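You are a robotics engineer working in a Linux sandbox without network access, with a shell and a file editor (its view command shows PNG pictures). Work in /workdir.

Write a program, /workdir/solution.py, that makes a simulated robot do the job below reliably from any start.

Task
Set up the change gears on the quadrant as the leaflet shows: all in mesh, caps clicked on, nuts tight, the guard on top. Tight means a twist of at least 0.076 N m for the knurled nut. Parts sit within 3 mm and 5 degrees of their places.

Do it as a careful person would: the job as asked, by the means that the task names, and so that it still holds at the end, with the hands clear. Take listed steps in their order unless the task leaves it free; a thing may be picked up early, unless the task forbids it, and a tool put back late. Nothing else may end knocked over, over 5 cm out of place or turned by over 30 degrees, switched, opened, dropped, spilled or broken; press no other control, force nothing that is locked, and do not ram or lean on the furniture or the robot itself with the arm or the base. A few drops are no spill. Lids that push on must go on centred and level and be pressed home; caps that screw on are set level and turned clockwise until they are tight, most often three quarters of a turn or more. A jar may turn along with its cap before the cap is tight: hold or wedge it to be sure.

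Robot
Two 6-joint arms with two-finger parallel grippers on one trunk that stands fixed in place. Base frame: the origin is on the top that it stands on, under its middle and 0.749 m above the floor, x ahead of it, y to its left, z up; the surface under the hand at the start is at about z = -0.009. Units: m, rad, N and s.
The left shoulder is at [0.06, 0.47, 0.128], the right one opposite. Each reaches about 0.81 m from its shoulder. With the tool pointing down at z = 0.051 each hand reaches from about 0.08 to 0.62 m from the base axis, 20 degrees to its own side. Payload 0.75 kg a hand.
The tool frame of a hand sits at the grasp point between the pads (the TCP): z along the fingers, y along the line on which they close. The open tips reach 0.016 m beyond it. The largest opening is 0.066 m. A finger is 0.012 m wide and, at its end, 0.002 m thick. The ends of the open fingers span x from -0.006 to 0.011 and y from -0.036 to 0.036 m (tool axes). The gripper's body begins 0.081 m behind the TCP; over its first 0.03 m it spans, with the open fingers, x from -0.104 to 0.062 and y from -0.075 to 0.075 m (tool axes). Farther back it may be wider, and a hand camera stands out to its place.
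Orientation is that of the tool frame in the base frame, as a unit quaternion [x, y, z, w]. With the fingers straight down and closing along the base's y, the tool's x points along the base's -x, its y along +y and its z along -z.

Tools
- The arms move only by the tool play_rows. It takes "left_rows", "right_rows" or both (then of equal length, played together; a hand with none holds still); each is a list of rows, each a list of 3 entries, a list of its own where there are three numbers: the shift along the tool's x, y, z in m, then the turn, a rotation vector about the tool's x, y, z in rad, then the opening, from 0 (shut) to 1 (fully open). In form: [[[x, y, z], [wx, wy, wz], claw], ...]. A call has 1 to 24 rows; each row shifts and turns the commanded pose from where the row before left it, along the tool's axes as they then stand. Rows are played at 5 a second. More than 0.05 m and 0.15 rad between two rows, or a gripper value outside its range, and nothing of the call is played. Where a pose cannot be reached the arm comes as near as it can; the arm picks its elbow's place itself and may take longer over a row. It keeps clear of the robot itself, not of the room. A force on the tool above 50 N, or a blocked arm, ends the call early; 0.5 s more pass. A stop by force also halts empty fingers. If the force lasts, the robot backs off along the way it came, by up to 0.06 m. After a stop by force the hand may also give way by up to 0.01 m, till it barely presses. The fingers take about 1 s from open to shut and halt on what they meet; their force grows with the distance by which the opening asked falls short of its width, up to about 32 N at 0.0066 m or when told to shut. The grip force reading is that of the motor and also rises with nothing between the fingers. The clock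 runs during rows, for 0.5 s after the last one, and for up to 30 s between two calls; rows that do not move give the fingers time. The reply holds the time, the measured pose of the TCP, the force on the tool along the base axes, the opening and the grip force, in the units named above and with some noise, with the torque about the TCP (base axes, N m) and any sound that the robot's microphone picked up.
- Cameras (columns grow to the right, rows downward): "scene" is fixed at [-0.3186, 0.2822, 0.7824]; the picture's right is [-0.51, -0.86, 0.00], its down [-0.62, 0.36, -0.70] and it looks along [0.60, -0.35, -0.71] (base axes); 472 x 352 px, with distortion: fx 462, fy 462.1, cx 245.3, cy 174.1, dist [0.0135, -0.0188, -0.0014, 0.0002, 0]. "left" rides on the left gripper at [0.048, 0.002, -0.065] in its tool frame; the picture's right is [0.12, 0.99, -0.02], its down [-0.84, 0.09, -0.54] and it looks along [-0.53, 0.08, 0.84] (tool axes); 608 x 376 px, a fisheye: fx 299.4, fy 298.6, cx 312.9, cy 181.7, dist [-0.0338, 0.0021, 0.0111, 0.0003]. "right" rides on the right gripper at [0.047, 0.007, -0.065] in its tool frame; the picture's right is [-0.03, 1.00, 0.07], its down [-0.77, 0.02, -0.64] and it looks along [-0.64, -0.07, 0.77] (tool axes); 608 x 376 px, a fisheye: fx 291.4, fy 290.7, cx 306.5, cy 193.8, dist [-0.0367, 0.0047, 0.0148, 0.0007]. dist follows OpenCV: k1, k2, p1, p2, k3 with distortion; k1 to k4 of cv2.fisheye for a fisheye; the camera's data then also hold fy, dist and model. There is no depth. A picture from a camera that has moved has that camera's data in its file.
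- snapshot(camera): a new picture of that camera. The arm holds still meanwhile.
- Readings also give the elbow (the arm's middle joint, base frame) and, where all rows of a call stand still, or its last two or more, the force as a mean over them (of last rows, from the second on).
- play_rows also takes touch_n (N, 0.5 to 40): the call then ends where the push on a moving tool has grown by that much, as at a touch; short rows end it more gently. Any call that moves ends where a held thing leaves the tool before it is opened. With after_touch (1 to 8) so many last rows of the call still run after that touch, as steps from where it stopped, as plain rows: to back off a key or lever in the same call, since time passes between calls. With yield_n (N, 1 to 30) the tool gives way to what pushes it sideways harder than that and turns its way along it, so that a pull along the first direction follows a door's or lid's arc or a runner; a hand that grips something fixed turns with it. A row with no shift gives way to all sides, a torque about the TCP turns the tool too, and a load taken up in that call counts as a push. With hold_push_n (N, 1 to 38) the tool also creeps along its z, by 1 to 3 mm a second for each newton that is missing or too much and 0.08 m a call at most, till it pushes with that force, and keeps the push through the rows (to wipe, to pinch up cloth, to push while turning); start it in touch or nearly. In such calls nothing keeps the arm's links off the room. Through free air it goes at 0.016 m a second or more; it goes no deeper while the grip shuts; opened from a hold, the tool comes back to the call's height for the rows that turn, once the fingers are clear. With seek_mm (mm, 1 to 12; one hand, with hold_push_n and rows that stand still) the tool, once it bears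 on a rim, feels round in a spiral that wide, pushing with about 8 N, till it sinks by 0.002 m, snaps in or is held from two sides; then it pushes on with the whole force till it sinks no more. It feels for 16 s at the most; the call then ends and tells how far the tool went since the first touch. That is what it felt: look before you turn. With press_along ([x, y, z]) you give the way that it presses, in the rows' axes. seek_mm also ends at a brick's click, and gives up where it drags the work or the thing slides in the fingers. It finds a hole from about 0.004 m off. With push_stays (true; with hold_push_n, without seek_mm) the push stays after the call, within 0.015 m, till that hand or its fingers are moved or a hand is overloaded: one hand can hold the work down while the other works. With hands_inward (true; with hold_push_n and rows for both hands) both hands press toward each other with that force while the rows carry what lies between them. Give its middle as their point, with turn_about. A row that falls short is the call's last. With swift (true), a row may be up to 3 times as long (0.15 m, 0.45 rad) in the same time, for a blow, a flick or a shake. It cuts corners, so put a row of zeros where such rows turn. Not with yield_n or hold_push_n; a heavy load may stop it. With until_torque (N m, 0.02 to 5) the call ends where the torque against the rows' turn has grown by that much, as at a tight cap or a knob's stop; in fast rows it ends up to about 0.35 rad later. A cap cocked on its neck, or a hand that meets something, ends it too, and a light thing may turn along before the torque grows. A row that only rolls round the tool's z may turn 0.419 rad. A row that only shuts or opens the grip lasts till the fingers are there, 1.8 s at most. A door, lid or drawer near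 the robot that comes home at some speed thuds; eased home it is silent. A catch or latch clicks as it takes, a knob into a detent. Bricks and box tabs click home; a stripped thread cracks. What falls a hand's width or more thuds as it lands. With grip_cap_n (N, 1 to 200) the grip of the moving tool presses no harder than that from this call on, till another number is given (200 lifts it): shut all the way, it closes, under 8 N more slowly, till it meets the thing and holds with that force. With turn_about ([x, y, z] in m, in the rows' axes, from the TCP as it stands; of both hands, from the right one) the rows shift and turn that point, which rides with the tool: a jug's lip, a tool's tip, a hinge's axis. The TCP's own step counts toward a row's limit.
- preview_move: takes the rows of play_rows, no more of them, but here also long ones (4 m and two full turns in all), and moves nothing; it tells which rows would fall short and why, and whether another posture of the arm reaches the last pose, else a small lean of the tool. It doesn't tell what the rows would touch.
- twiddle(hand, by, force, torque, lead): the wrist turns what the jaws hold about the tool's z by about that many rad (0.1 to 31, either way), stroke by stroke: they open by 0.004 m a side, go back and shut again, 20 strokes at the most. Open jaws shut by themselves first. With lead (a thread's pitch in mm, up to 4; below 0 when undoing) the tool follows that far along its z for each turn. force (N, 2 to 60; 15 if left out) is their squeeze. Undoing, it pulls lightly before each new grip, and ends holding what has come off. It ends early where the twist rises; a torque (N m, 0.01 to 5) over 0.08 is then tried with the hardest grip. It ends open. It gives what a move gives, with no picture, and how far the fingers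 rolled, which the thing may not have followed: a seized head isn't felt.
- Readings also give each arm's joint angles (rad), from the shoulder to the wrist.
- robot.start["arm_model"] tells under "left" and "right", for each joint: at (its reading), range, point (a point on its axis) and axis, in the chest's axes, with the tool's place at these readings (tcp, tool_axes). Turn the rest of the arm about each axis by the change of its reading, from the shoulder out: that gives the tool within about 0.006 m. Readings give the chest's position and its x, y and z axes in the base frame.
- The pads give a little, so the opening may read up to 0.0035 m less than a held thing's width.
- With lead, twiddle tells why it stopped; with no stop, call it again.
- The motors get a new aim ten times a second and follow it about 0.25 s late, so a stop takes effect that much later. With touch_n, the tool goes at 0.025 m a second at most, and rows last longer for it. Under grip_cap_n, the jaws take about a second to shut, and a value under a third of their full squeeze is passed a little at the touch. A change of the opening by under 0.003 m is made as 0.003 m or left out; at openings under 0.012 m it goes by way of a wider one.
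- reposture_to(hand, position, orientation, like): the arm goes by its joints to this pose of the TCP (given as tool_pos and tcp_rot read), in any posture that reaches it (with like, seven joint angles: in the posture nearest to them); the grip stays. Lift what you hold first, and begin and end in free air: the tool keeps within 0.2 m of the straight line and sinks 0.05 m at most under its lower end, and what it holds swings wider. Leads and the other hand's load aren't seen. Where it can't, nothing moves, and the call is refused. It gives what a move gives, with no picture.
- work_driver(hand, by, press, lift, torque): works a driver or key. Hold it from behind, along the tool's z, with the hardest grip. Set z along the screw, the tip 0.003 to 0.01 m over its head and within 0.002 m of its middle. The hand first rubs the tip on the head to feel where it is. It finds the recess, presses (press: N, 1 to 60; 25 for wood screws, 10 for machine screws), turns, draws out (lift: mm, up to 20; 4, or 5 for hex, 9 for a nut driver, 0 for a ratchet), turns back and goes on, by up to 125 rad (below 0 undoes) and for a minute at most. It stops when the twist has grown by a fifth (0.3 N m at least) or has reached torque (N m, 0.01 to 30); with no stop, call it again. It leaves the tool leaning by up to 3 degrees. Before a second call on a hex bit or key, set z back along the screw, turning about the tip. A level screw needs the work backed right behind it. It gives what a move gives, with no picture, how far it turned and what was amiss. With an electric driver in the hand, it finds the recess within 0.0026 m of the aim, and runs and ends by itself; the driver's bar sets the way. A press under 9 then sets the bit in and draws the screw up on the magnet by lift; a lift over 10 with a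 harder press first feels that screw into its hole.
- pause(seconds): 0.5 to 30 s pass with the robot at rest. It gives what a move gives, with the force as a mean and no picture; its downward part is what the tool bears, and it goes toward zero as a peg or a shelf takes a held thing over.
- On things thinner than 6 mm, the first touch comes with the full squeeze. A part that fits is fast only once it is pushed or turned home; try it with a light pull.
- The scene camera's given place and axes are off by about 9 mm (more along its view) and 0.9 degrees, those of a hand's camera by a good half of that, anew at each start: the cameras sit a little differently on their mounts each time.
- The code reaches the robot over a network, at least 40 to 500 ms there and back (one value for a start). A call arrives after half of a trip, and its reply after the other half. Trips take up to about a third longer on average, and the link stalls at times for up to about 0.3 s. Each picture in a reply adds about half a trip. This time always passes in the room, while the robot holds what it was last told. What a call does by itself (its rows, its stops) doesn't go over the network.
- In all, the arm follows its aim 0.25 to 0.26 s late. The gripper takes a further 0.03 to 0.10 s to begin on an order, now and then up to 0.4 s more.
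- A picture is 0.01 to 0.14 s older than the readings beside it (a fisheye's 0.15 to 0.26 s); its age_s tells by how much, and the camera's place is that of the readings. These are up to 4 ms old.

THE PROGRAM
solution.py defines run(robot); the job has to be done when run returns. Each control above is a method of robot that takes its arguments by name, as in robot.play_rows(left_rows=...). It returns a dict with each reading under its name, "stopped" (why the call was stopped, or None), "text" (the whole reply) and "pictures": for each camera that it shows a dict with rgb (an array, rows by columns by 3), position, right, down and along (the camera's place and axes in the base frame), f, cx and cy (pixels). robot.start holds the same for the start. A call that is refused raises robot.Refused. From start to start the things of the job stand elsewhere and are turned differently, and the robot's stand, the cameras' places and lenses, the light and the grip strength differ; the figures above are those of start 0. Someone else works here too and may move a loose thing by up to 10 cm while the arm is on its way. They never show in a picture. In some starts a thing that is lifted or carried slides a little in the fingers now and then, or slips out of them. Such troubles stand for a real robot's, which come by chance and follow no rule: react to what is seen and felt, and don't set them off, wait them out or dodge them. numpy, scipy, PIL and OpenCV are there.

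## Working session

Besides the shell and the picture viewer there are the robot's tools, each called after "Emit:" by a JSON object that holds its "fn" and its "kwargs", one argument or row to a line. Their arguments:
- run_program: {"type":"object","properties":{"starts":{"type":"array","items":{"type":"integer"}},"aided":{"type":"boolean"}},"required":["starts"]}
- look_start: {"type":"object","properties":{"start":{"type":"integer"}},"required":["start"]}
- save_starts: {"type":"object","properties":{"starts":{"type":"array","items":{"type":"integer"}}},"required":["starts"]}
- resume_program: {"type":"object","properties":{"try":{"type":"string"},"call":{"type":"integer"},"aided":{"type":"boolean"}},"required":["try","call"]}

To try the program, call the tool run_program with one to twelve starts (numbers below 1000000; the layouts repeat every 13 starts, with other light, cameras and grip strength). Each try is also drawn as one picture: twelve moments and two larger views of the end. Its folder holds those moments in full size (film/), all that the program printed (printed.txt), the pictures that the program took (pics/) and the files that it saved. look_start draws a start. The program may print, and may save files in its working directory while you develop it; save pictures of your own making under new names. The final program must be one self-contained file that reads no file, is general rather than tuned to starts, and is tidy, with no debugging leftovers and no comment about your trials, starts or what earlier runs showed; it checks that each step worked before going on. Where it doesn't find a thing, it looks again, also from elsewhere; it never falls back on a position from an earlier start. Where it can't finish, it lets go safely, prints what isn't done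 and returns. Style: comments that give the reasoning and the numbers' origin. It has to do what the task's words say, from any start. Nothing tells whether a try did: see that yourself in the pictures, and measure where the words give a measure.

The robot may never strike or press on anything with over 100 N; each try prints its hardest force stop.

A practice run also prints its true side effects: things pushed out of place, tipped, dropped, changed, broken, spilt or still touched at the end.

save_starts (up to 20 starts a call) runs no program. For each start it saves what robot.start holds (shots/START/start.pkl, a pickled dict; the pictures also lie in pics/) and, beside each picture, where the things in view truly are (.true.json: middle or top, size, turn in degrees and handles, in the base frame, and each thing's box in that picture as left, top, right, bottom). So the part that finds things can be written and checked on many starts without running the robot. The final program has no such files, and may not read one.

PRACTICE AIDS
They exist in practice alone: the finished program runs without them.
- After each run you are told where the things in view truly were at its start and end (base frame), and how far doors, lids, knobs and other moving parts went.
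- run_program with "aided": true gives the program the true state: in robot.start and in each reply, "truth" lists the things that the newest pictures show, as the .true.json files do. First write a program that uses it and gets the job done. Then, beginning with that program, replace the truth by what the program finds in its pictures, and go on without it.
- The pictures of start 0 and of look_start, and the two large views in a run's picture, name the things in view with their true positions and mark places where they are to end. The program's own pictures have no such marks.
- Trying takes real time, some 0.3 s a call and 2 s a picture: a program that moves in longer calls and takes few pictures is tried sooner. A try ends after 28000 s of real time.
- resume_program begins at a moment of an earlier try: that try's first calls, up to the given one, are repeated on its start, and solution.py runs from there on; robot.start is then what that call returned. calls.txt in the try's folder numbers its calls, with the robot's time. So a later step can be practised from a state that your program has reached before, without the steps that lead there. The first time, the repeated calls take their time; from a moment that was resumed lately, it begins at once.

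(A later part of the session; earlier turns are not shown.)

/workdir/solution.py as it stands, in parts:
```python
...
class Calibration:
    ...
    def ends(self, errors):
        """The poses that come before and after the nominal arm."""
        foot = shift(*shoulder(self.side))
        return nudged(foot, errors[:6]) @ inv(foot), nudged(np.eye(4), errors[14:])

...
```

```bash
cd /workdir && cmp solution.py /tmp/final_065.py && cmp solution.py runs/067_start99/solution.py && echo same && python - <<'EOF'
import glob,cv2,numpy as np
T=[]
for d in sorted(glob.glob('runs/065_*')+glob.glob('runs/067_*')):
    im=cv2.imread(d+'/film.png')[400:600,986:1254]
    im=cv2.resize(im[30:170,40:228],None,fx=2,fy=2,interpolation=cv2.INTER_CUBIC)
    cv2.putText(im,d[-2:],(5,22),0,0.8,(255,255,255),2); T.append(im)
cv2.imwrite('v/ends.png',np.vstack([np.hstack(T[:5]),np.hstack(T[5:])]))
EOF
```

```text
same
```

View /workdir/v/ends.png

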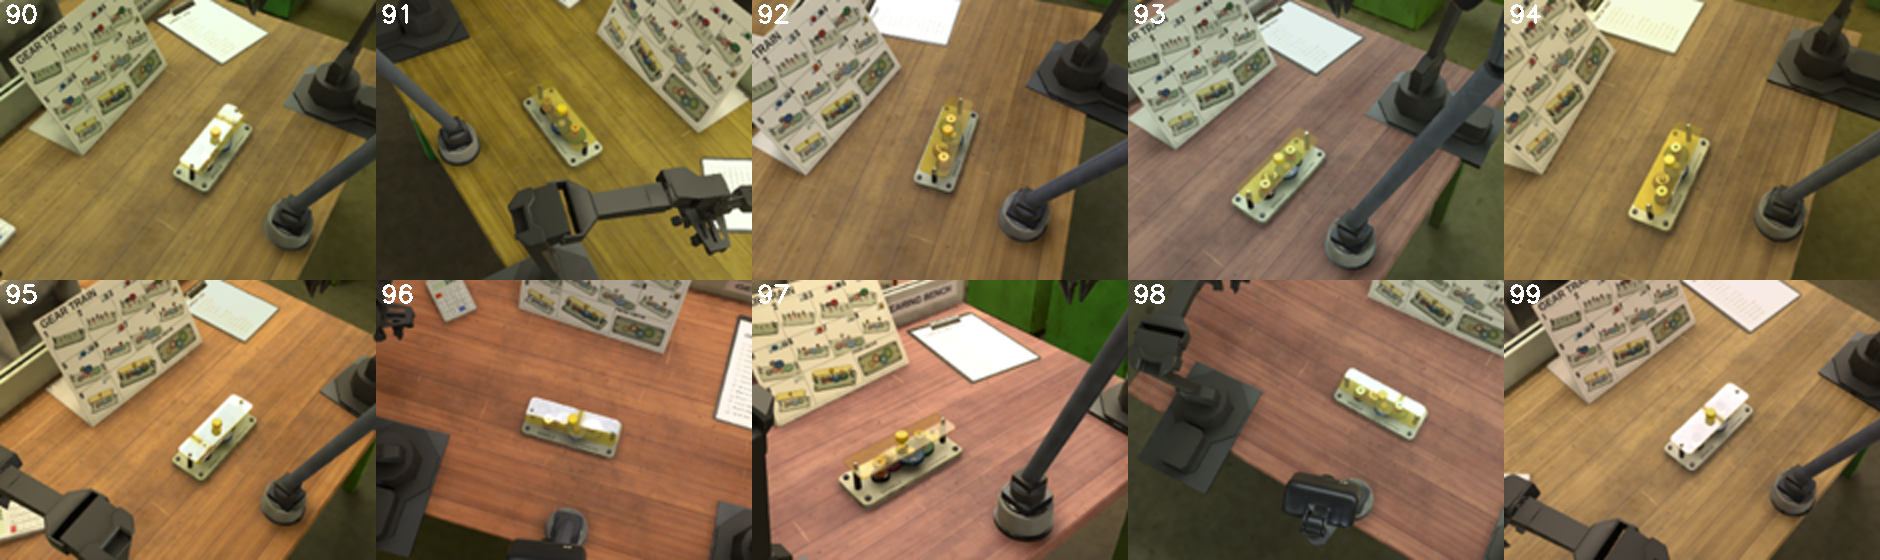

